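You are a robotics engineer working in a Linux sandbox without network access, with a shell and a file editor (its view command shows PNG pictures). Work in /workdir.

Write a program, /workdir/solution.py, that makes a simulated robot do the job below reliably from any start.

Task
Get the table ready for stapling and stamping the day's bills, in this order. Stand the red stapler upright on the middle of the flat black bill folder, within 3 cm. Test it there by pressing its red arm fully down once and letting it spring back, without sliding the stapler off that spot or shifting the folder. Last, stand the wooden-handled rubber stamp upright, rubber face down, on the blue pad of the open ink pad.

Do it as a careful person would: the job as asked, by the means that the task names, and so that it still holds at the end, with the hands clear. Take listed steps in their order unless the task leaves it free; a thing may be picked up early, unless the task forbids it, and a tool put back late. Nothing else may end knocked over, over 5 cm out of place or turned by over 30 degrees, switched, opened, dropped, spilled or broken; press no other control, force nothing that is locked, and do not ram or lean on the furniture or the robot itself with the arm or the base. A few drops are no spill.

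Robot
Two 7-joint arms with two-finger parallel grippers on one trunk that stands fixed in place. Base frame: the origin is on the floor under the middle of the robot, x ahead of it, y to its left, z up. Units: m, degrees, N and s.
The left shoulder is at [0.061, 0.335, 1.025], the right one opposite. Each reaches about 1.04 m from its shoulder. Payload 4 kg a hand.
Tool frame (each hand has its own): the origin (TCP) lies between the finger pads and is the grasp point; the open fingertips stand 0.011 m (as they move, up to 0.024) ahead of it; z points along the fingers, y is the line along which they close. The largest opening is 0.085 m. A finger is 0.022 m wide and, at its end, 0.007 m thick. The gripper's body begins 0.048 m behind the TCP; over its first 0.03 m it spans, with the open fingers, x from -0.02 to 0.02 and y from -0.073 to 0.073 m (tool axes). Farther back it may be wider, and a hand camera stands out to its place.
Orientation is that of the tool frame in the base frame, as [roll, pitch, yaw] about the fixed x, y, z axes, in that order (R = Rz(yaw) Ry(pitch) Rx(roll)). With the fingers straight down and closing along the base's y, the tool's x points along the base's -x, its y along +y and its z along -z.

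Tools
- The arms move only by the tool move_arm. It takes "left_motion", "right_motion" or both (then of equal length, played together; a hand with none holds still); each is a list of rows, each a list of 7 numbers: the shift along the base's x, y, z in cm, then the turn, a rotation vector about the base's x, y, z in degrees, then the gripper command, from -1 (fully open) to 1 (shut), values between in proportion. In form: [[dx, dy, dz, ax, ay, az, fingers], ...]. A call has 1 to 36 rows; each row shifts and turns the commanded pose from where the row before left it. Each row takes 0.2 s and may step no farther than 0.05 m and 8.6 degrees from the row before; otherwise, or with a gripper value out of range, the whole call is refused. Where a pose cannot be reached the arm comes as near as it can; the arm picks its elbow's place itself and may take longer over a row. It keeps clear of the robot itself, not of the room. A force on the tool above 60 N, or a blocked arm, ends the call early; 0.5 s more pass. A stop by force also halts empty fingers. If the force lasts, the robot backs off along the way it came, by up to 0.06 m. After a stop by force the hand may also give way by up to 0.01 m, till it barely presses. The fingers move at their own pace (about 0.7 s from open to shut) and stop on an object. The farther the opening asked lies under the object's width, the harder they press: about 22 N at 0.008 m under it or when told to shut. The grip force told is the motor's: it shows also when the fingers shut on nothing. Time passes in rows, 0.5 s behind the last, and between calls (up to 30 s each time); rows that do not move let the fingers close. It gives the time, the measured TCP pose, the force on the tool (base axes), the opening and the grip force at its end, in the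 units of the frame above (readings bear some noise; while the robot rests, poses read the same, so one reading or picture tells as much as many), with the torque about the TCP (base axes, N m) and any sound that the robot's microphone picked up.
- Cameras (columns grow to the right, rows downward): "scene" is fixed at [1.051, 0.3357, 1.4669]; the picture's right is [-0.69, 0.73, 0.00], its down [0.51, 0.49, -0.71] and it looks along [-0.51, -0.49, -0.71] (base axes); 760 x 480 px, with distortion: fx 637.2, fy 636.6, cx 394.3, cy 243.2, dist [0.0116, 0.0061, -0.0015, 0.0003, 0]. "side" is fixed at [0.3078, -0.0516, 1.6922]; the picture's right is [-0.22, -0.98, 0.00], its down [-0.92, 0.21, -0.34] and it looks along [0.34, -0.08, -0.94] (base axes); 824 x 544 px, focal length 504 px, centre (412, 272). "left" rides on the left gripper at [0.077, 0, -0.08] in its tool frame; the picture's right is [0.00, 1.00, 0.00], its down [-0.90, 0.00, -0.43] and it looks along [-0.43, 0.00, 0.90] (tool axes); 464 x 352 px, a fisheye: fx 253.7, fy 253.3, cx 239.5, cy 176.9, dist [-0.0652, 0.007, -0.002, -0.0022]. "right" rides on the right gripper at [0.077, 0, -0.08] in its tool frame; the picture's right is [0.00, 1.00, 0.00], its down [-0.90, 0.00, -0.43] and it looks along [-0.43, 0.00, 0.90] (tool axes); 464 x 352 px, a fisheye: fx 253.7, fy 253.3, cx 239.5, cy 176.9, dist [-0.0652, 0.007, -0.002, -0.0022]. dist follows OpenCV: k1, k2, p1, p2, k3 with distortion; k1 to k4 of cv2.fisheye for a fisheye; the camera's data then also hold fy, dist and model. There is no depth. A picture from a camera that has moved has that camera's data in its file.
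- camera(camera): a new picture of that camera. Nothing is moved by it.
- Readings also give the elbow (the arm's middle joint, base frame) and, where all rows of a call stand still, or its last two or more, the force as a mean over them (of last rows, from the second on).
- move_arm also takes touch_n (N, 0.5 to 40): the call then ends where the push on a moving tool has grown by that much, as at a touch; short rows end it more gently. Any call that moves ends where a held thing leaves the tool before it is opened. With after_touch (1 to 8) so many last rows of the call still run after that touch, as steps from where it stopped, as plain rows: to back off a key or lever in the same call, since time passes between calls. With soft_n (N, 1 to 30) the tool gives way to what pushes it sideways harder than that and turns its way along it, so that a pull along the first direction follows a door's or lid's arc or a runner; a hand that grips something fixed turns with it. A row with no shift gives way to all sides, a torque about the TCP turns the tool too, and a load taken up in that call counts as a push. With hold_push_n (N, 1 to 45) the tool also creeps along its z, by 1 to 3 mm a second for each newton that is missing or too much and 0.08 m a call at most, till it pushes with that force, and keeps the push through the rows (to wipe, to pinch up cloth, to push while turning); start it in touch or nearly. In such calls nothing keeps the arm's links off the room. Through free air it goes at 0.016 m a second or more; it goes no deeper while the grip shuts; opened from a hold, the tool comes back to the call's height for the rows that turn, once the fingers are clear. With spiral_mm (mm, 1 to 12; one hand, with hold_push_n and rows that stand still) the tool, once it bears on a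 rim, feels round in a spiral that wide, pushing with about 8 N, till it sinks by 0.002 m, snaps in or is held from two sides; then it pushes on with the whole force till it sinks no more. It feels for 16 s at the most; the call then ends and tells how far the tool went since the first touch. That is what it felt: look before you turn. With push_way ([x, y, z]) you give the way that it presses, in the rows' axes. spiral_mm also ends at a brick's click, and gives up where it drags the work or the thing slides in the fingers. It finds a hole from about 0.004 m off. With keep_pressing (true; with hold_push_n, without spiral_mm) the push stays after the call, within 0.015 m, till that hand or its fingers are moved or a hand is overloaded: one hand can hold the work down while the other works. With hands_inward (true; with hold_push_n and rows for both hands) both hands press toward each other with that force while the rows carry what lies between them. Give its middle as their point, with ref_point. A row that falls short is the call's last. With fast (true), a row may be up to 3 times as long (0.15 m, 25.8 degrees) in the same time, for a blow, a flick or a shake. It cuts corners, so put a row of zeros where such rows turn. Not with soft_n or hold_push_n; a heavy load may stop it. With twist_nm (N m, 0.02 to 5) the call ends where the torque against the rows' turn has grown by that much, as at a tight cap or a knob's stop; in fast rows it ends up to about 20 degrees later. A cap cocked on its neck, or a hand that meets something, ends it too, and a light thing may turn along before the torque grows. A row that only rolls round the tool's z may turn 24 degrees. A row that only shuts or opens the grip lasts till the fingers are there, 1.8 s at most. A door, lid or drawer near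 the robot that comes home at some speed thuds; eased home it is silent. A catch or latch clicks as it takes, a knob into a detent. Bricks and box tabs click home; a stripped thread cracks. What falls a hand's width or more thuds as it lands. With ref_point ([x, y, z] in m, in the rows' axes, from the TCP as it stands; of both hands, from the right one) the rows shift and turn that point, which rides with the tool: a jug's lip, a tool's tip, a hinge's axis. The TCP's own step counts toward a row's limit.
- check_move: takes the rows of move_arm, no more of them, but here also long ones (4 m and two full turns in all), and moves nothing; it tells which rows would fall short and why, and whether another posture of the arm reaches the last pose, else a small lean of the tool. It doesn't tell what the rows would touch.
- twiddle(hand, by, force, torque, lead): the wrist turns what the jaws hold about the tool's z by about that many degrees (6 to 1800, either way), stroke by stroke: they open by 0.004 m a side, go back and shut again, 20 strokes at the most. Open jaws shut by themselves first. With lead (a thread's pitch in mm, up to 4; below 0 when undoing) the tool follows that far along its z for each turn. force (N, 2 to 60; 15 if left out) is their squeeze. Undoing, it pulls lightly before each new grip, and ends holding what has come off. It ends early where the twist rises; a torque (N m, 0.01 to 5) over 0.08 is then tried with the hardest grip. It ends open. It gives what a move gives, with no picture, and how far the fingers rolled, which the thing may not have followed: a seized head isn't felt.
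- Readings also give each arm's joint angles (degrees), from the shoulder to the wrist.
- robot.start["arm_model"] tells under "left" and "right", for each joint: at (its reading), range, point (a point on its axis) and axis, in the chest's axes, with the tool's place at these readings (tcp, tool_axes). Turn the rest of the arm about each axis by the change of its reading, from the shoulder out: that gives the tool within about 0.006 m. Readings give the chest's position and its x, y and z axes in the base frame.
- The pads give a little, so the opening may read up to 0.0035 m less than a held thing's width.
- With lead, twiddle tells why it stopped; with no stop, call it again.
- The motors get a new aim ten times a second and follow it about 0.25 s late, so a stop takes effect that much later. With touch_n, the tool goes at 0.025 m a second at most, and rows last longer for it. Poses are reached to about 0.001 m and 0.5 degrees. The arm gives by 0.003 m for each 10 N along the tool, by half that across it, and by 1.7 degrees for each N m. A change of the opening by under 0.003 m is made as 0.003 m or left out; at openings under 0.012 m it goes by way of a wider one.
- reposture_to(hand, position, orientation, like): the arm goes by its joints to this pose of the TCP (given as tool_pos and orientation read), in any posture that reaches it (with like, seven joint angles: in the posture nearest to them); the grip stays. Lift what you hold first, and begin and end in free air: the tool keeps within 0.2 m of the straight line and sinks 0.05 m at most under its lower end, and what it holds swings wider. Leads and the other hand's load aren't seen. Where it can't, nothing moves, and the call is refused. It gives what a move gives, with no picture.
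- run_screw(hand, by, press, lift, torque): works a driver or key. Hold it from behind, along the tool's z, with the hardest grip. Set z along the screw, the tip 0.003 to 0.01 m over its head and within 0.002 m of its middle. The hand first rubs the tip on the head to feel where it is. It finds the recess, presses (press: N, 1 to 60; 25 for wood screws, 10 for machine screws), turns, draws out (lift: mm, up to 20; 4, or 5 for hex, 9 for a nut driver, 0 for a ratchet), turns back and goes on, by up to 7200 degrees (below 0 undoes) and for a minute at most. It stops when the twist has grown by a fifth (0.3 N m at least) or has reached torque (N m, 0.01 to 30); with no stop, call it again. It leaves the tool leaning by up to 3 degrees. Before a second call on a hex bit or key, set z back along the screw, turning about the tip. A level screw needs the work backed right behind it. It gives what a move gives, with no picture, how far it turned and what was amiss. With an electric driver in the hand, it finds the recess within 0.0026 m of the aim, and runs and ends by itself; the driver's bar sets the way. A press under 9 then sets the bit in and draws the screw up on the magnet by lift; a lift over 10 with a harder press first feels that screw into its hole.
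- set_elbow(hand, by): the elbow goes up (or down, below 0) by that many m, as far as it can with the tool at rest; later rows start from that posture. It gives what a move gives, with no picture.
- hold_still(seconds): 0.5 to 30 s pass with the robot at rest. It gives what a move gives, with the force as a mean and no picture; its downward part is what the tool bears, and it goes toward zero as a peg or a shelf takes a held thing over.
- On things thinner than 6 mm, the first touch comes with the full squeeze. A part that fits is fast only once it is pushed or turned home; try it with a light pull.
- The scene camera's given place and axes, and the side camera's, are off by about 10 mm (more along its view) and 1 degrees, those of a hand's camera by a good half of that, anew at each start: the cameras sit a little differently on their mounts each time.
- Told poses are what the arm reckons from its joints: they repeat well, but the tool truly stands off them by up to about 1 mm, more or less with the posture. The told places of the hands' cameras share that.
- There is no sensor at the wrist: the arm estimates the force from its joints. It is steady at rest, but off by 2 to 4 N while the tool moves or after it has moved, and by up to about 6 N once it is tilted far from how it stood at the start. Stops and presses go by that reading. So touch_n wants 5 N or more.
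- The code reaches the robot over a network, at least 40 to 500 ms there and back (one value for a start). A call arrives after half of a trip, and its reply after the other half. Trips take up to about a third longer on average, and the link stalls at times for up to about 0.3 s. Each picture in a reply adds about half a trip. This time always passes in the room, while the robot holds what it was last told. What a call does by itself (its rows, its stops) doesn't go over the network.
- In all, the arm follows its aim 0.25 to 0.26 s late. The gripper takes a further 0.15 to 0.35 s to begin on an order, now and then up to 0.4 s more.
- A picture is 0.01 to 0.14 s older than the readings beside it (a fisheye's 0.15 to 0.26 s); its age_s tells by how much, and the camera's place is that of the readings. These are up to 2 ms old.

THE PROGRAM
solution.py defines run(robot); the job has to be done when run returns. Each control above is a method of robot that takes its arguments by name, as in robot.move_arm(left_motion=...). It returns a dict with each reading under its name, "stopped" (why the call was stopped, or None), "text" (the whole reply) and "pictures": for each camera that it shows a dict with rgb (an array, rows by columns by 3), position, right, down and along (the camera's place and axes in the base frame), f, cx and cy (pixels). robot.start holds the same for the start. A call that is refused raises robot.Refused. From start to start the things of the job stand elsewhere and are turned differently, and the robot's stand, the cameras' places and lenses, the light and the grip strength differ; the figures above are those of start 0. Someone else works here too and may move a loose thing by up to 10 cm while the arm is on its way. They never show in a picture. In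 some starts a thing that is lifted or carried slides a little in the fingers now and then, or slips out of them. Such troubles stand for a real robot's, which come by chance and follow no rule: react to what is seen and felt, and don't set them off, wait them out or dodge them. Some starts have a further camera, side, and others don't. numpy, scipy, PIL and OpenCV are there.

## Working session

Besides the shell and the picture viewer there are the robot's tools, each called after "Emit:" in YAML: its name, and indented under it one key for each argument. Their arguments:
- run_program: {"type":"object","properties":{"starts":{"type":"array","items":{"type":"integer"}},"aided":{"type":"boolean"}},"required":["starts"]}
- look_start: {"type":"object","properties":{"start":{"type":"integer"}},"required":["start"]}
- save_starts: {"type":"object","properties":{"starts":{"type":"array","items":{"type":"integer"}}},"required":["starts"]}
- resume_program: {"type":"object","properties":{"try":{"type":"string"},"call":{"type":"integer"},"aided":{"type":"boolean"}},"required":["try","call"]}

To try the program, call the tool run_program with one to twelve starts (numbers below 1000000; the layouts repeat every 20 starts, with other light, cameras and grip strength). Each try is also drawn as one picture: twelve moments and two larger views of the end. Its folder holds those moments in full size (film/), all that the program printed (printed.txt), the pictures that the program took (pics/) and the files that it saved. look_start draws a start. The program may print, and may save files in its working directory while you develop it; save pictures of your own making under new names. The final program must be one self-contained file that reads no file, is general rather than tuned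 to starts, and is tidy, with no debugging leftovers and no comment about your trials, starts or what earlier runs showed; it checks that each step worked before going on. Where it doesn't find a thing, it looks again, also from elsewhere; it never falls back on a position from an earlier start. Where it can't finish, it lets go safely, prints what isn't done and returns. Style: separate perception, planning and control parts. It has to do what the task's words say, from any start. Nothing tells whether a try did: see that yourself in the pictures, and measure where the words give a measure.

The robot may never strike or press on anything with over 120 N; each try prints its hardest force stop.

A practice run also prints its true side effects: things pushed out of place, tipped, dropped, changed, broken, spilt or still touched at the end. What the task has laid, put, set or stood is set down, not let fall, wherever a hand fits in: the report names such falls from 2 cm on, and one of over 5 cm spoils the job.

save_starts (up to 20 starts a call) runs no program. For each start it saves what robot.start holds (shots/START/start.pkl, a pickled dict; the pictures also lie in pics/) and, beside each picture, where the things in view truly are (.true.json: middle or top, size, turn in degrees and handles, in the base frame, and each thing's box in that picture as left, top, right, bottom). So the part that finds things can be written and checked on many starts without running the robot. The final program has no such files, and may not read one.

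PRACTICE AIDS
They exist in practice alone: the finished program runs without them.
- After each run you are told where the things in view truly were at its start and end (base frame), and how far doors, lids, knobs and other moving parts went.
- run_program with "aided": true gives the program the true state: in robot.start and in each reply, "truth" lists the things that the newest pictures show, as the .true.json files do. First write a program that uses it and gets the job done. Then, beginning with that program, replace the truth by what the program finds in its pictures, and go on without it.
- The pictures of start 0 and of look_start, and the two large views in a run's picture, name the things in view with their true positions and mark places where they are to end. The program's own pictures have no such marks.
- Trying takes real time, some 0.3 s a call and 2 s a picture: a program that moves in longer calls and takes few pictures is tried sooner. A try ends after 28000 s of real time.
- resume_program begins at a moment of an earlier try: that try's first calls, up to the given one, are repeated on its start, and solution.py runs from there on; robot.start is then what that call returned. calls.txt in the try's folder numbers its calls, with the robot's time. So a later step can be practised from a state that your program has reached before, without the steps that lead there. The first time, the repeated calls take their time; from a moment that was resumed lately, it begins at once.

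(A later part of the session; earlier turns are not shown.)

View /workdir/runs/030_start176/film.png

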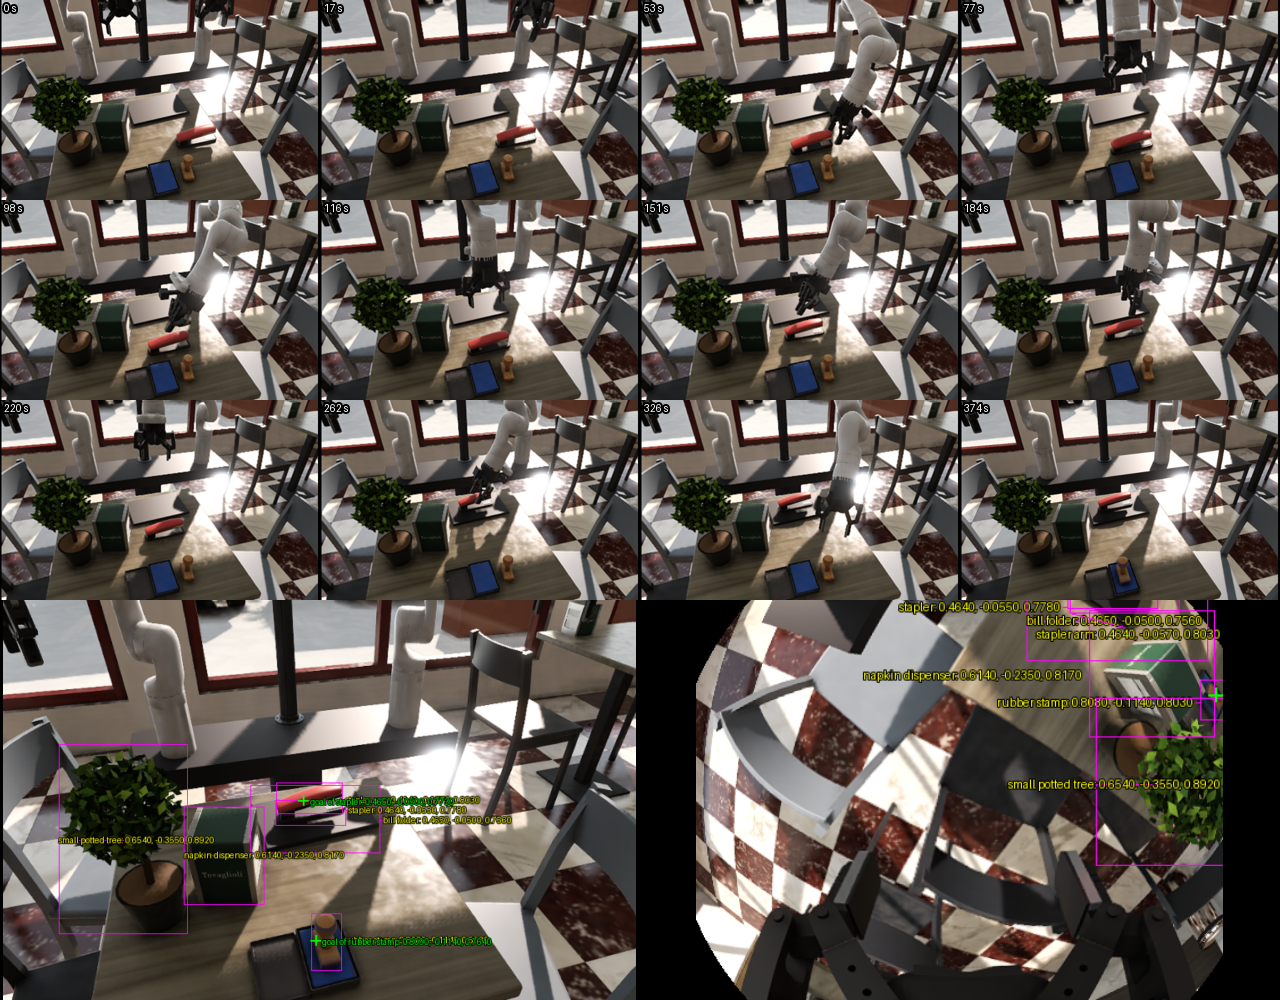

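```bash
cd /workdir && ls runs/030_start176 && cut -c1-260 runs/030_start176/calls.txt | head -150
```

```text
calls.txt
film
film.png
pics
printed.txt
solution.py
1 1.5 s move_arm
2 3.2 s move_arm
3 3.6 s camera
4 4.1 s camera
5 7.6 s move_arm
6 8.0 s camera
7 8.5 s camera
8 11.8 s move_arm
9 12.2 s camera
10 17.1 s move_arm
11 17.5 s camera
12 29.9 s move_arm
13 30.2 s camera
14 33.7 s move_arm
15 34.0 s camera
16 38.9 s move_arm
17 39.2 s camera
18 44.0 s move_arm
19 44.4 s camera
20 46.5 s move_arm
21 48.0 s move_arm
22 53.0 s move_arm
23 53.4 s camera
24 54.9 s set_elbow
25 57.5 s move_arm
26 59.0 s move_arm
27 59.4 s camera
28 62.8 s move_arm
29 63.1 s camera
30 69.3 s move_arm
31 69.7 s camera
32 73.7 s move_arm
33 74.0 s camera
34 77.4 s move_arm
35 77.8 s camera
36 83.2 s move_arm
37 83.6 s camera
38 86.4 s move_arm
39 87.9 s move_arm
40 92.8 s move_arm
41 93.2 s camera
42 95.5 s move_arm
43 97.8 s move_arm
44 99.2 s set_elbow
45 101.1 s move_arm
46 103.8 s move_arm
47 105.3 s move_arm
48 105.6 s camera
49 109.6 s move_arm
50 110.0 s camera
51 116.5 s move_arm
52 116.9 s camera
53 121.8 s move_arm
54 122.2 s camera
55 125.7 s move_arm
56 126.1 s camera
57 132.9 s move_arm
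58 133.3 s camera
59 136.1 s move_arm
60 137.6 s move_arm
61 142.5 s move_arm
62 142.8 s camera
63 145.4 s move_arm
64 148.1 s move_arm
65 148.5 s camera
66 151.0 s move_arm
67 152.5 s set_elbow
68 154.7 s move_arm
69 157.4 s move_arm
70 158.9 s move_arm
71 159.2 s camera
72 163.4 s move_arm
73 163.8 s camera
74 169.9 s move_arm
75 170.3 s camera
76 174.6 s move_arm
77 175.0 s camera
78 178.3 s move_arm
79 178.7 s camera
80 184.0 s move_arm
81 184.4 s camera
82 187.2 s move_arm
83 188.7 s move_arm
84 193.6 s move_arm
85 193.9 s camera
86 195.8 s move_arm
87 197.8 s move_arm
88 199.2 s set_elbow
89 201.1 s move_arm
90 203.7 s move_arm
91 205.6 s move_arm
92 206.0 s camera
93 209.3 s move_arm
94 209.6 s camera
95 215.7 s move_arm
96 216.1 s camera
97 220.1 s move_arm
98 220.5 s camera
99 223.5 s move_arm
100 223.8 s camera
101 229.9 s move_arm
102 230.3 s camera
103 233.3 s move_arm
104 234.7 s move_arm
105 239.6 s move_arm
106 240.0 s camera
107 242.4 s move_arm
108 244.9 s move_arm
109 245.2 s camera
110 248.6 s move_arm
111 249.0 s camera
112 251.4 s move_arm
113 251.8 s camera
114 253.5 s move_arm
115 256.4 s move_arm
116 258.6 s move_arm
117 260.4 s move_arm
118 262.1 s move_arm
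119 264.7 s move_arm
120 266.2 s move_arm
121 266.6 s camera
122 268.1 s camera
123 271.2 s move_arm
124 271.5 s camera
125 274.6 s move_arm
126 279.1 s move_arm
127 280.6 s move_arm
128 282.1 s move_arm
129 283.5 s move_arm
130 285.0 s move_arm
131 286.5 s move_arm
132 288.0 s move_arm
133 289.4 s move_arm
134 290.9 s move_arm
135 292.4 s move_arm
136 293.8 s move_arm
137 295.3 s move_arm
138 296.8 s move_arm
139 298.3 s move_arm
140 299.7 s move_arm
141 301.2 s move_arm
142 302.7 s move_arm
143 305.6 s move_arm
144 308.2 s move_arm
145 310.1 s move_arm
146 310.5 s camera
147 314.9 s move_arm
148 315.3 s camera
149 318.4 s move_arm
150 318.8 s camera
```

View /workdir/runs/030_start172/film.png

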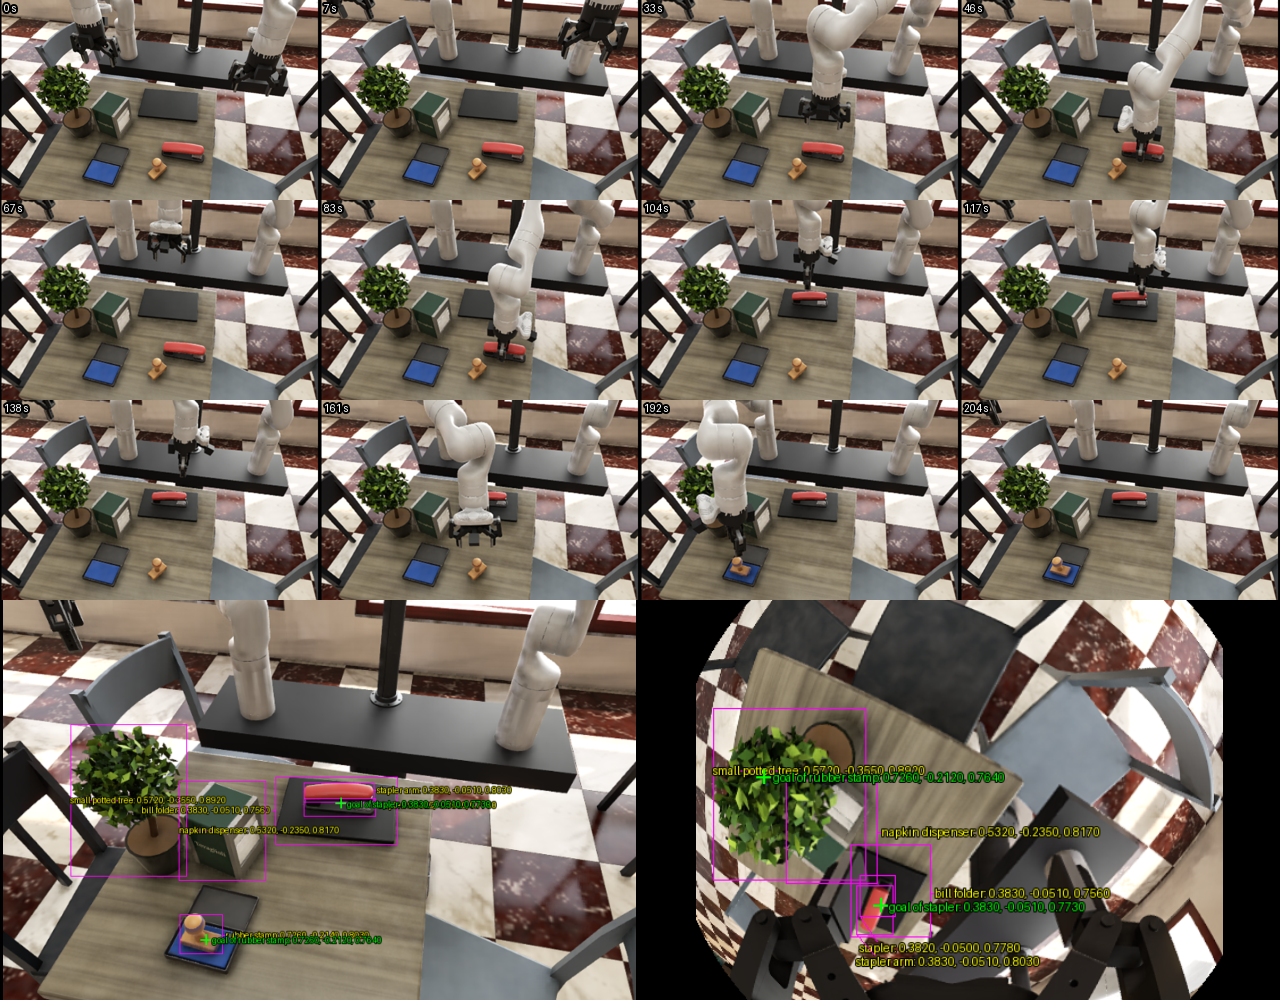

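```bash
cd /workdir && wc -l src/*.py && cat build.sh && sed -n 1,520p solution.py
```

```text
  126 src/a_geometry.py
  138 src/b_shapes.py
  530 src/c_perception.py
  525 src/d_planning.py
  158 src/e_control.py
  340 src/f_job.py
 1817 total
#!/bin/bash
# ./build.sh -> lib.py ; ./build.sh debug [sabotage tuple] -> solution.py with the debugging appendix ; ./build.sh final -> solution.py
cd /workdir; cat src/*.py > lib.py
[ "$1" = debug ] && { cat lib.py dev/debug_tail.py > solution.py; [ -n "$2" ] && echo "_SABOTAGE=$2" >> solution.py; }
[ "$1" = final ] && cp lib.py solution.py
exit 0
"""Get a table ready for stapling and stamping bills.

The stapler is stood on the middle of the bill folder and pressed once, then the
rubber stamp is stood on the blue ink pad.

The file has five parts: geometry, the shapes of the things, perception, planning
and control, followed by the job itself.  Lengths are in metres, angles in degrees
unless a name says otherwise, and a pose is a 4 x 4 matrix in the base frame.
"""
from dataclasses import dataclass, field
from itertools import chain, product
from typing import Callable

import cv2
import numpy as np
from scipy import ndimage
from scipy.optimize import least_squares
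from scipy.spatial.transform import Rotation


# =============================================================================
# Geometry
# =============================================================================

UP = np.array([0.0, 0.0, 1.0])


def shift(x=0.0, y=0.0, z=0.0):
    pose = np.eye(4)
    pose[:3, 3] = x, y, z
    return pose


def spin(rotvec):
    """Pose that turns by a rotation vector given in radians."""
    pose = np.eye(4)
    pose[:3, :3] = cv2.Rodrigues(np.asarray(rotvec, float))[0]
    return pose


def turn(axis, degrees):
    return spin(np.eye(3)["xyz".index(axis)] * np.radians(degrees))


def rotvec_between(start, end):
    """Rotation vector (radians, base axes) that turns one pose into another."""
    return Rotation.from_matrix(end[:3, :3] @ start[:3, :3].T).as_rotvec()


def swing(start, end):
    """The angle between the orientations of two poses, or of arrays of them."""
    trace = (start[..., :3, :3] * end[..., :3, :3]).sum(axis=(-2, -1))
    return np.degrees(np.arccos(np.clip((trace - 1) / 2, -1, 1)))


def turned_about(pose, rotation, point):
    return shift(*point) @ rotation @ shift(*-np.asarray(point)) @ pose


def tipped_to(pose, direction, wanted):
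    """A pose turned on the spot, the shortest way, so that a direction that rides with it becomes the wanted one."""
    angle = np.arccos(np.clip(direction @ wanted, -1, 1))
    return turned_about(pose, spin(angle * unit(np.cross(direction, wanted))), pose[:3, 3])


def apply(pose, points):
    return np.asarray(points) @ pose[:3, :3].T + pose[:3, 3]


def unit(vectors):
    return vectors / (np.linalg.norm(vectors, axis=-1, keepdims=True) + 1e-12)


def bearing(vector):
    """Direction of a vector, seen from above."""
    return np.degrees(np.arctan2(vector[1], vector[0]))


def heading(pose):
    return bearing(pose[:3, 0])


def wrap(degrees, period=360.0):
    return (degrees + period / 2) % period - period / 2


def apart(first, second):
    """Level distance between two poses."""
    return float(np.linalg.norm(first[:2, 3] - second[:2, 3]))


@dataclass
class Box:
    """A cuboid, with the pose of its middle, its half sizes and the radius of its edges."""
    pose: np.ndarray
    half: np.ndarray
    rounding: float = 0.0

    @classmethod
    def spanning(cls, xs, ys, zs, rounding=0.0):
        ends = np.array([xs, ys, zs], float)
        return cls(shift(*ends.mean(axis=1)), np.ptp(ends, axis=1) / 2, rounding)

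    def moved(self, pose):
        return Box(pose @ self.pose, self.half, self.rounding)

    def corners(self):
        return apply(self.pose, np.array(list(product((-1, 1), repeat=3))) * self.half)

    def local(self, points):
        return (points - self.pose[:3, 3]) @ self.pose[:3, :3]

    def distance(self, points):
        """Signed distance of points from the surface."""
        beyond = np.abs(self.local(points)) - self.half + self.rounding
        return np.linalg.norm(np.maximum(beyond, 0), axis=-1) + np.minimum(beyond.max(axis=-1), 0) - self.rounding

    def hides(self, eye, points):
        """Whether the box lies between the eye and each point."""
        start = self.local(eye)
        way = self.local(points) - start + 1e-12
        near, far = (-self.half - start) / way, (self.half - start) / way
        enter, leave = np.minimum(near, far).max(axis=-1), np.maximum(near, far).min(axis=-1)
        return (enter < leave) & (enter < 0.98) & (leave > 0)


# =============================================================================
# The things: shapes and colours.  Each has its origin under its middle.
# =============================================================================

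TABLE_HEIGHT = 0.75
SAFE_HEIGHT = TABLE_HEIGHT + 0.37       # a hand up here is above everything on the table
WORK_AREA = Box.spanning((0.15, 1.15), (-0.65, 0.65), (TABLE_HEIGHT, TABLE_HEIGHT))

FOLDER_THICKNESS = 0.012
PAD_HEIGHT = 0.014
STAPLER_WIDTH = 0.038
STAPLER_PLATE = 0.008
SHELL_MIDDLE = np.array([0.0, 0.0, 0.04])
SHELL_UP = unit(np.array([-0.12, 0.0, 1.0]))       # the stapler's red shell rises toward its nose
STAPLER_HINGE = np.array([-0.059, 0.0, 0.024])
STAPLER_PRESS_SPOT = np.array([0.050, 0.0, 0.057])
STAPLER_STROKE = 9.0
KNOB_MIDDLE = np.array([0.0, 0.0, 0.060])
KNOB_WIDTH = 0.032


def redness(r, g, b):
    return (r - g - np.abs(g - b) - 25) / 55


def blueness(r, g, b):
    return (b - (r + g) / 2 - 25) / 45


def woodiness(r, g, b):
    warmth = np.log((r + 10) / (b + 10))
    hue = (g - b) / np.maximum(r - b, 5)
    orange = np.clip((hue - 0.18) / 0.17, 0, 1) * np.clip((1.0 - hue) / 0.15, 0, 1) * np.clip((r - 35) / 30, 0, 1)
    tinted = np.minimum((np.log((r + 10) / (g + 10)) - 0.08) / 0.2 * np.clip((r - 45) / 30, 0, 1), 1)
    by_blue = ndimage.uniform_filter(ndimage.maximum_filter(np.clip(blueness(r, g, b), 0, 1), 31), 5)
    # Wood turns lilac where it mirrors the blue pad.
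    return ndimage.grey_closing(np.maximum((warmth * orange - 0.27) / 0.40, (tinted + 0.2) * by_blue - 0.2), 5)


def blackness(r, g, b):
    """Darker and less yellow than the table.  In the sun, black shines as brightly as wood, but stays grey."""
    red, yellow = np.log((r + 10) / (g + 10)), np.log((g + 10) / (b + 10))
    tone = yellow + 0.16 * np.log(g + 10)
    table = (red > 0) & (red < 0.2) & (yellow > 0.6 * red) & (g > 50)
    table_tone = np.median(tone[table & (yellow >= np.median(yellow[table]))]) if table.any() else 0.9
    return (table_tone - tone) / 0.28


def leafiness(r, g, b):
    return ndimage.gaussian_filter((np.minimum(g - b, 3 * (g - r)) / (g + 25) - 0.08) / 0.25, 1.5)


def tin_greenness(r, g, b):
    return (np.minimum(g - r, 2 * (b - r) + 12) / (g + 20) - 0.04) / 0.14 * np.clip((g - b + 2) / 6, 0, 1)


def lathed(profile, sides=20):
    """Vertices of a round body from (radius, height) pairs."""
    around = np.linspace(0, 2 * np.pi, sides, endpoint=False)
    return np.array([(r * np.cos(a), r * np.sin(a), z) for r, z in profile for a in around])


def arched(sections):
    """Vertices of a shell from (x, half width, lower edge, crest) cross-sections."""
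    over = np.linspace(0, np.pi, 11)
    across, up = np.sign(np.cos(over)) * np.abs(np.cos(over)) ** 0.39, np.abs(np.sin(over)) ** 0.39
    return np.array([(x, half * y, low + (top - low) * z)
                     for x, half, low, top in sections for y, z in zip(across, up)])


@dataclass(eq=False)
class Kind:
    name: str
    colour: Callable        # picture channels -> about 1 on the thing, 0 beside it
    parts: list             # vertices of the convex parts that have this colour
    bulk: list              # boxes that enclose the whole thing
    grain: float            # cell size for searching it
    period: float           # the turn about z after which it looks the same
    fallen: list = field(default_factory=list)      # ways it can lie when tipped over
    labels: list = field(default_factory=list)      # boxes in which a label may cover the colour
    crisp: bool = True      # whether its outline is sharp enough to be traced


STAPLER = Kind(
    "stapler", redness,
    parts=[arched([(-0.0718, 0.0101, 0.0264, 0.0386), (-0.0678, 0.0163, 0.0284, 0.0403),
                   (-0.0518, 0.0170, 0.0310, 0.0442), (-0.0268, 0.0176, 0.0362, 0.0502),
                   (-0.0018, 0.0177, 0.0402, 0.0547), (0.0231, 0.0177, 0.0428, 0.0572),
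                   (0.0481, 0.0170, 0.0449, 0.0569), (0.0601, 0.0158, 0.0454, 0.0566),
                   (0.0661, 0.0116, 0.0430, 0.0550), (0.0691, 0.0055, 0.0425, 0.0523)])],
    bulk=[Box.spanning((-0.075, 0.075), (-0.019, 0.019), (0, 0.057))],
    grain=0.003, period=360,
    fallen=[shift(z=0.019) @ turn("x", side * 92) @ shift(z=-0.02) for side in (1, -1)])
STAMP = Kind(
    "stamp", woodiness,
    parts=[np.vstack([Box.spanning((-0.0305, 0.0305), (-0.0146, 0.0146), (0.003, 0.0145)).corners(),
                      Box.spanning((-0.0285, 0.0285), (-0.0128, 0.0128), (0.003, 0.0175)).corners()]),
           lathed([(0.009, 0.017), (0.0082, 0.036)]),
           lathed([(0.0079, 0.034), (0.0133, 0.050), (0.0158, 0.056), (0.0157, 0.062),
                   (0.0142, 0.068), (0.0087, 0.0737), (0.0020, 0.0773)])],
    bulk=[Box.spanning((-0.031, 0.031), (-0.016, 0.016), (0, 0.018)),
          Box.spanning((-0.015, 0.015), (-0.015, 0.015), (0.018, 0.078))],
    grain=0.002, period=180,
    fallen=[shift(z=height) @ turn(axis, side * tilt) @ shift(z=-0.03)
            for axis, tilt, height in (("x", 90, 0.016), ("y", 108, 0.025)) for side in (1, -1)],
    labels=[Box.spanning((-0.027, 0.027), (-0.016, 0.016), (0, 0.01))])
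FOLDER = Kind(
    "bill folder", blackness,
    parts=[np.vstack([Box.spanning((-0.076, 0.076), (-0.116, 0.116), (0, FOLDER_THICKNESS)).corners(),
                      Box.spanning((-0.079, 0.079), (-0.119, 0.119), (0.003, 0.008)).corners()])],
    bulk=[Box.spanning((-0.08, 0.08), (-0.12, 0.12), (0, FOLDER_THICKNESS))],
    grain=0.005, period=180)
PAD = Kind(
    "ink pad", blueness,
    parts=[Box.spanning((-0.05, 0.05), (-0.031, 0.031), (0.0125, 0.013)).corners()],
    bulk=[Box.spanning((-0.055, 0.055), (-0.036, 0.036), (0, 0.016))],
    grain=0.003, period=180)
PAD_LIDS = [Box.spanning((-0.055, 0.055), (side * 0.036, side * 0.108), (0, 0.012)) for side in (1, -1)]
TREE = Kind(
    "potted tree", leafiness,
    parts=[lathed([(0.075 * np.cos(a), 0.21 + 0.075 * np.sin(a)) for a in np.linspace(-1.4, 1.4, 7)], 12)],
    bulk=[Box.spanning((-0.08, 0.08), (-0.08, 0.08), (0.13, 0.295), rounding=0.07),
          Box.spanning((-0.055, 0.055), (-0.055, 0.055), (-0.04, 0.125), rounding=0.04)],
    grain=0.006, period=10, crisp=False)
DISPENSER = Kind(
    "napkin dispenser", tin_greenness,
    parts=[Box.spanning((-0.047, 0.047), (-0.04, 0.04), (0.115, 0.135)).corners()],
    bulk=[Box.spanning((-0.055, 0.055), (-0.055, 0.055), (-0.01, 0.14), rounding=0.01)],
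    grain=0.004, period=180, crisp=False)

JOB_KINDS = (STAPLER, FOLDER, STAMP, PAD)


def fingertip_reach(opening):
    """How far the fingertips stand ahead of the TCP."""
    return np.interp(opening, (0, 0.02, 0.04, 0.06, 0.085), (0.0245, 0.0242, 0.0225, 0.019, 0.011))


# =============================================================================
# Perception
# =============================================================================

WELL_SHOWN = 0.55           # with this share of its outline in a picture, a thing can be measured


class View:
    """One picture and its camera.  `mount` holds the camera's offset and tilt on its mount."""

    def __init__(self, picture, mount=None, tool=None, opening=0.085):
        self.rgb = cv2.GaussianBlur(np.asarray(picture["rgb"], np.float32), (0, 0), 0.6)
        self.told_place = np.asarray(picture["position"], float)
        self.told_axes = Rotation.from_matrix([picture["right"], picture["down"], picture["along"]]).as_matrix()
        self.focal = np.array([picture["f"], picture.get("fy", picture["f"])], float)
        self.centre = np.array([picture["cx"], picture["cy"]], float)
        self.distortion = np.r_[np.asarray(picture.get("dist", ()), float), np.zeros(5)][:5]
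        self.fisheye = picture.get("model") == "fisheye"
        self.mount = np.zeros(6) if mount is None else mount
        self.tool = tool
        self.gripper = [] if tool is None else [box.moved(tool) for box in self._gripper_boxes(opening)]
        self._colours = {}

    @staticmethod
    def _gripper_boxes(opening):
        inner, tip = opening / 2 - 0.003, fingertip_reach(opening) + 0.005
        boxes = [Box.spanning((-0.035, 0.035), (-0.05, 0.05), (-0.12, -0.052))]
        for side in (1, -1):
            boxes.append(Box.spanning((-0.014, 0.014), (side * inner, side * (inner + 0.016)), (-0.03, tip)))
            boxes.append(Box.spanning((-0.022, 0.022), (side * inner * 0.7, side * 0.08), (-0.08, tip - 0.038)))
        return boxes

    @property
    def eye(self):
        return self.told_place + self.mount[:3] @ self.told_axes

    def colour(self, kind):
        if kind not in self._colours:
            self._colours[kind] = kind.colour(*self.rgb.transpose(2, 0, 1)).astype(np.float32)
        return self._colours[kind]

    def _rays(self, points):
        return (points - self.eye) @ self.told_axes.T @ spin(self.mount[3:])[:3, :3]

    def project(self, points):
        ray, k = self._rays(points), self.distortion
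        if self.fisheye:
            off_axis = np.minimum(np.arctan2(np.hypot(ray[..., 0], ray[..., 1]), ray[..., 2]), 1.4)
            radius = off_axis * np.polyval([*k[3::-1], 1], off_axis ** 2)
            return unit(ray[..., :2]) * radius[..., None] * self.focal + self.centre
        x, y = (np.clip(ray[..., i] / np.maximum(ray[..., 2], 1e-3), -2, 2) for i in (0, 1))
        r2 = x * x + y * y
        gain = np.polyval([k[4], k[1], k[0], 1], r2)
        return np.stack([x * gain + 2 * k[2] * x * y + k[3] * (r2 + 2 * x * x),
                         y * gain + 2 * k[3] * x * y + k[2] * (r2 + 2 * y * y)], axis=-1) * self.focal + self.centre

    def sees(self, points, blockers=()):
        """Whether each point lies in the picture, with neither the gripper nor a blocker before it."""
        pixels = self.project(points)
        seen = ((pixels > 3) & (pixels < np.array(self.rgb.shape[1::-1]) - 4)).all(axis=-1)
        if self.fisheye:
            seen &= np.linalg.norm(pixels - self.centre, axis=-1) < 0.95 * self.focal[0]
        for box in (*self.gripper, *blockers):
            seen[seen] = ~box.hides(self.eye, points[seen])
        return seen

    def is_close_to(self, point):
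        """Whether the camera looks down on a point from near enough to measure it well."""
        ray = self.eye - point
        return np.linalg.norm(ray) < np.clip(1.5 * ray[2], 0.23, 0.38)

    def sample(self, kind, pixels):
        pixels = pixels.astype(np.float32)
        return cv2.remap(self.colour(kind), pixels[..., 0], pixels[..., 1], cv2.INTER_LINEAR,
                         borderMode=cv2.BORDER_REPLICATE)


@dataclass(eq=False)
class Thing:
    """A thing at a place, with how well the picture bears that out."""
    kind: Kind
    pose: np.ndarray
    fit: float = 0.0        # share of its visible outline that lies on an edge of its colour
    shown: float = 0.0      # share of its outline that is visible
    match: float = 0.0      # how well its colour fills the outline and no more, up to 1
    views: list = field(default_factory=list)       # hand pictures that show it at this place

    @property
    def upright(self):
        return self.pose[2, 2] > np.cos(np.radians(20))

    @property
    def lying(self):
        return self.pose[2, 2] < np.cos(np.radians(55))

    def boxes(self):
        return [box.moved(self.pose) for box in self.kind.bulk]

    def corners(self):
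        return np.concatenate([box.corners() for box in self.boxes()])

    def end_for_end(self):
        """The thing turned round so that its outline stays about where it is."""
        axis = SHELL_UP if self.kind is STAPLER and self.lying else UP
        return Thing(self.kind, self.pose @ turned_about(np.eye(4), spin(np.pi * axis), SHELL_MIDDLE))


def coloured_parts(kind, pose, eye):
    """A thing's parts as seen from an eye.  The stapler's shell is open below: from there only its near flank shows."""
    ray = apply(np.linalg.inv(pose), eye) - SHELL_MIDDLE
    from_below = kind is STAPLER and ray @ SHELL_UP < 0
    parts = [part[part[:, 1] * np.sign(ray[1]) > -1e-5] if from_below else part for part in kind.parts]
    return [apply(pose, part) - eye for part in parts]


def outline(view, kind, pose, samples=140):
    """Points on a thing's silhouette (in its own frame) and their outward directions in the picture."""
    parts = coloured_parts(kind, pose, view.eye)
    ahead = unit(unit(np.concatenate(parts)).mean(axis=0))
    across = unit(np.cross(ahead, np.eye(3)[np.argmin(np.abs(ahead))]))
    plane = np.array([across, np.cross(ahead, across)])

    def flat(rays):
        return rays @ plane.T / np.maximum(rays @ ahead, 1e-3)[:, None]

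    rims = [part[cv2.convexHull(flat(part).astype(np.float32), returnPoints=False)[:, 0]] for part in parts]
    rims = [np.vstack([rim, rim[:1]]) for rim in rims]
    lengths = [np.linalg.norm(np.diff(rim, axis=0), axis=1) for rim in rims]
    normals = [unit(np.diff(flat(rim), axis=0)) @ [[0, -1], [1, 0]] for rim in rims]
    spacing = sum(length.sum() for length in lengths) / samples
    points, outward = [], []
    for i, (rim, length) in enumerate(zip(rims, lengths)):
        ends = np.r_[0, np.cumsum(length)]
        along = np.arange(spacing / 2, ends[-1], spacing)
        edge = np.searchsorted(ends, along) - 1
        rays = rim[edge] + ((along - ends[edge]) / length[edge])[:, None] * (rim[edge + 1] - rim[edge])
        free = np.ones(len(rays), bool)
        for j in set(range(len(rims))) - {i}:
            free &= (((flat(rays)[:, None] - flat(rims[j])[:-1]) * normals[j]).sum(axis=-1) > 0).any(axis=1)
        points.append(rays[free] + view.eye)
        outward.append(normals[i][edge][free] @ plane)
    points, outward = np.concatenate(points), np.concatenate(outward)
    for label in kind.labels:
        bare = label.moved(pose).distance(points) > 0
        points, outward = points[bare], outward[bare]
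    return apply(np.linalg.inv(pose), points), unit(view.project(points + 1e-4 * outward) - view.project(points))


@dataclass
class Edges:
    """Where the edges of a thing's colour lie along its expected outline."""
    view: View
    points: np.ndarray      # in the thing's frame
    pixels: np.ndarray
    normals: np.ndarray
    fit: float
    shown: float

    def errors(self, pose):
        return ((self.view.project(apply(pose, self.points)) - self.pixels) * self.normals).sum(axis=1)


def trace_edges(view, kind, pose, reach, blockers=()):
    """Look for the edge of the thing's colour within `reach` metres of its outline."""
    points, normals = outline(view, kind, pose)
    placed = apply(pose, points)
    seen = view.sees(placed, blockers)
    if seen.sum() < 12:
        return Edges(view, points[:0], normals[:0], normals[:0], 0.0, 0.0)
    points, normals, placed = points[seen], normals[seen], placed[seen]
    per_metre = view.focal[0] / np.median(np.linalg.norm(placed - view.eye, axis=1))
    span = max(reach * per_metre, 2.5)
    steps = np.arange(-span - 3, span + 3, 0.25)
    expected = view.project(placed)
    profiles = view.sample(kind, expected[:, None] + steps[:, None] * normals[:, None])
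    drop = -ndimage.gaussian_filter1d(profiles, 3.5, axis=1, order=1) * 4
    peaks = (drop >= np.roll(drop, 1, axis=1)) & (drop >= np.roll(drop, -1, axis=1)) & (np.abs(steps) <= span)
    drop = np.where(peaks, drop * (1 - 0.4 * (steps / span) ** 2), 0)
    found, offset = drop.max(axis=1) > 0.05, steps[drop.argmax(axis=1)]
    fit = np.mean(found * np.exp(-0.5 * (offset / (0.7 + 0.0004 * per_metre)) ** 2))
    pixels = expected + offset[:, None] * normals
    return Edges(view, points[found], pixels[found], normals[found], float(fit), float(seen.mean()))


def coverage(view, thing, blockers):
    """The share of a thing's visible inside that has its colour."""
    rim = apply(thing.pose, outline(view, thing.kind, thing.pose)[0])
    points = np.concatenate([rim.mean(axis=0) + scale * (rim - rim.mean(axis=0)) for scale in (0.3, 0.6, 0.85)])
    points = points[view.sees(points, blockers)]
    return float(np.mean(view.sample(thing.kind, view.project(points)[None]) > 0.4)) if len(points) else 0.0


def softened(errors, scale):
    """Errors rescaled so that least squares pays little heed to those far above `scale`."""
    return np.sign(errors) * scale * np.sqrt(np.log1p((errors / scale) ** 2))


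def slid(pose, change):
    """A pose slid level by change[:2] and turned about the vertical by change[2] radians."""
    return shift(*change[:2]) @ turned_about(pose, spin([0, 0, change[2]]), pose[:3, 3])


def nudged_about(pivot):
    """A move that shifts a pose by change[:3] and turns it about a point by the rotation vector change[3:]."""
    return lambda pose, change: shift(*change[:3]) @ turned_about(pose, spin(change[3:]), pivot)


def settle(views, thing, blockers=(), move=slid, spread=(0.03, 0.03, 0.5), reaches=(0.009, 0.006, 0.003, 0.002)):
    """Fit a thing's outline to some pictures.  It may move by `move`, each way by about `spread`."""
    spread, change = np.asarray(spread), np.zeros(len(spread))
    for reach in reaches:
        traced = [trace_edges(view, thing.kind, move(thing.pose, change), reach, blockers) for view in views]
        if sum(len(edges.points) for edges in traced) < 12:
            break

        def errors(values):
            pose = move(thing.pose, values)
            misses = np.concatenate([edges.errors(pose) for edges in traced])
            return np.r_[softened(misses, 350 * reach), values / spread]

        change = least_squares(errors, change, x_scale=spread, max_nfev=6).x
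    pose = move(thing.pose, change)
    traced = [trace_edges(view, thing.kind, pose, 0.002, blockers) for view in views]
    shown = np.array([edges.shown for edges in traced])
    fit = shown @ [edges.fit for edges in traced] / (shown.sum() + 1e-9)
    return Thing(thing.kind, pose, fit, shown.max(), thing.match)


def barely_settle(view, thing, move=slid, spread=(0.0003, 0.0003, 0.004)):
    """Fit a thing that is taken to be where it is expected."""
    return settle([view], thing, move=move, spread=spread, reaches=(0.003, 0.002))


def is_in_place(view, thing):
    """Whether a close picture shows a thing within a centimetre of where it was last seen."""
    tight, loose = barely_settle(view, thing), settle([view], thing, reaches=(0.006, 0.003, 0.002))
    if thing.kind is STAPLER and tight.fit < 0.6:       # its long sides still fit when it has been moved lengthwise
        others = (settle([view], Thing(STAPLER, thing.pose @ shift(x=0.018 * step))) for step in range(-4, 5))
        if any(other.fit > max(tight.fit, loose.fit) + 0.1 and apart(other.pose, thing.pose) > 0.012
               for other in others):
            return False
    return tight.fit > 0.45 or (loose.fit > 0.35 and apart(loose.pose, thing.pose) < 0.01)


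class TopView:
    """How much a level patch at a kind's height has that kind's colour: -1 to 1, and 0 where hidden."""

    def __init__(self, view, kind, area, level, blockers):
        self.view, self.kind, self.level = view, kind, level
        vertices = np.concatenate(kind.parts)
        self.size = np.ptp(vertices, axis=0)
        self.height = level + (vertices[:, 2].min() + vertices[:, 2].max()) / 2
        self.border = int(1.5 * self.size.max() / kind.grain)
        self.origin = area.pose[:2, 3] - area.half[:2] - self.border * kind.grain
        counts = (2 * area.half[:2] / kind.grain).astype(int) + 2 * self.border + 1
        cells = np.moveaxis(np.indices(counts), 0, -1) * kind.grain + self.origin
```

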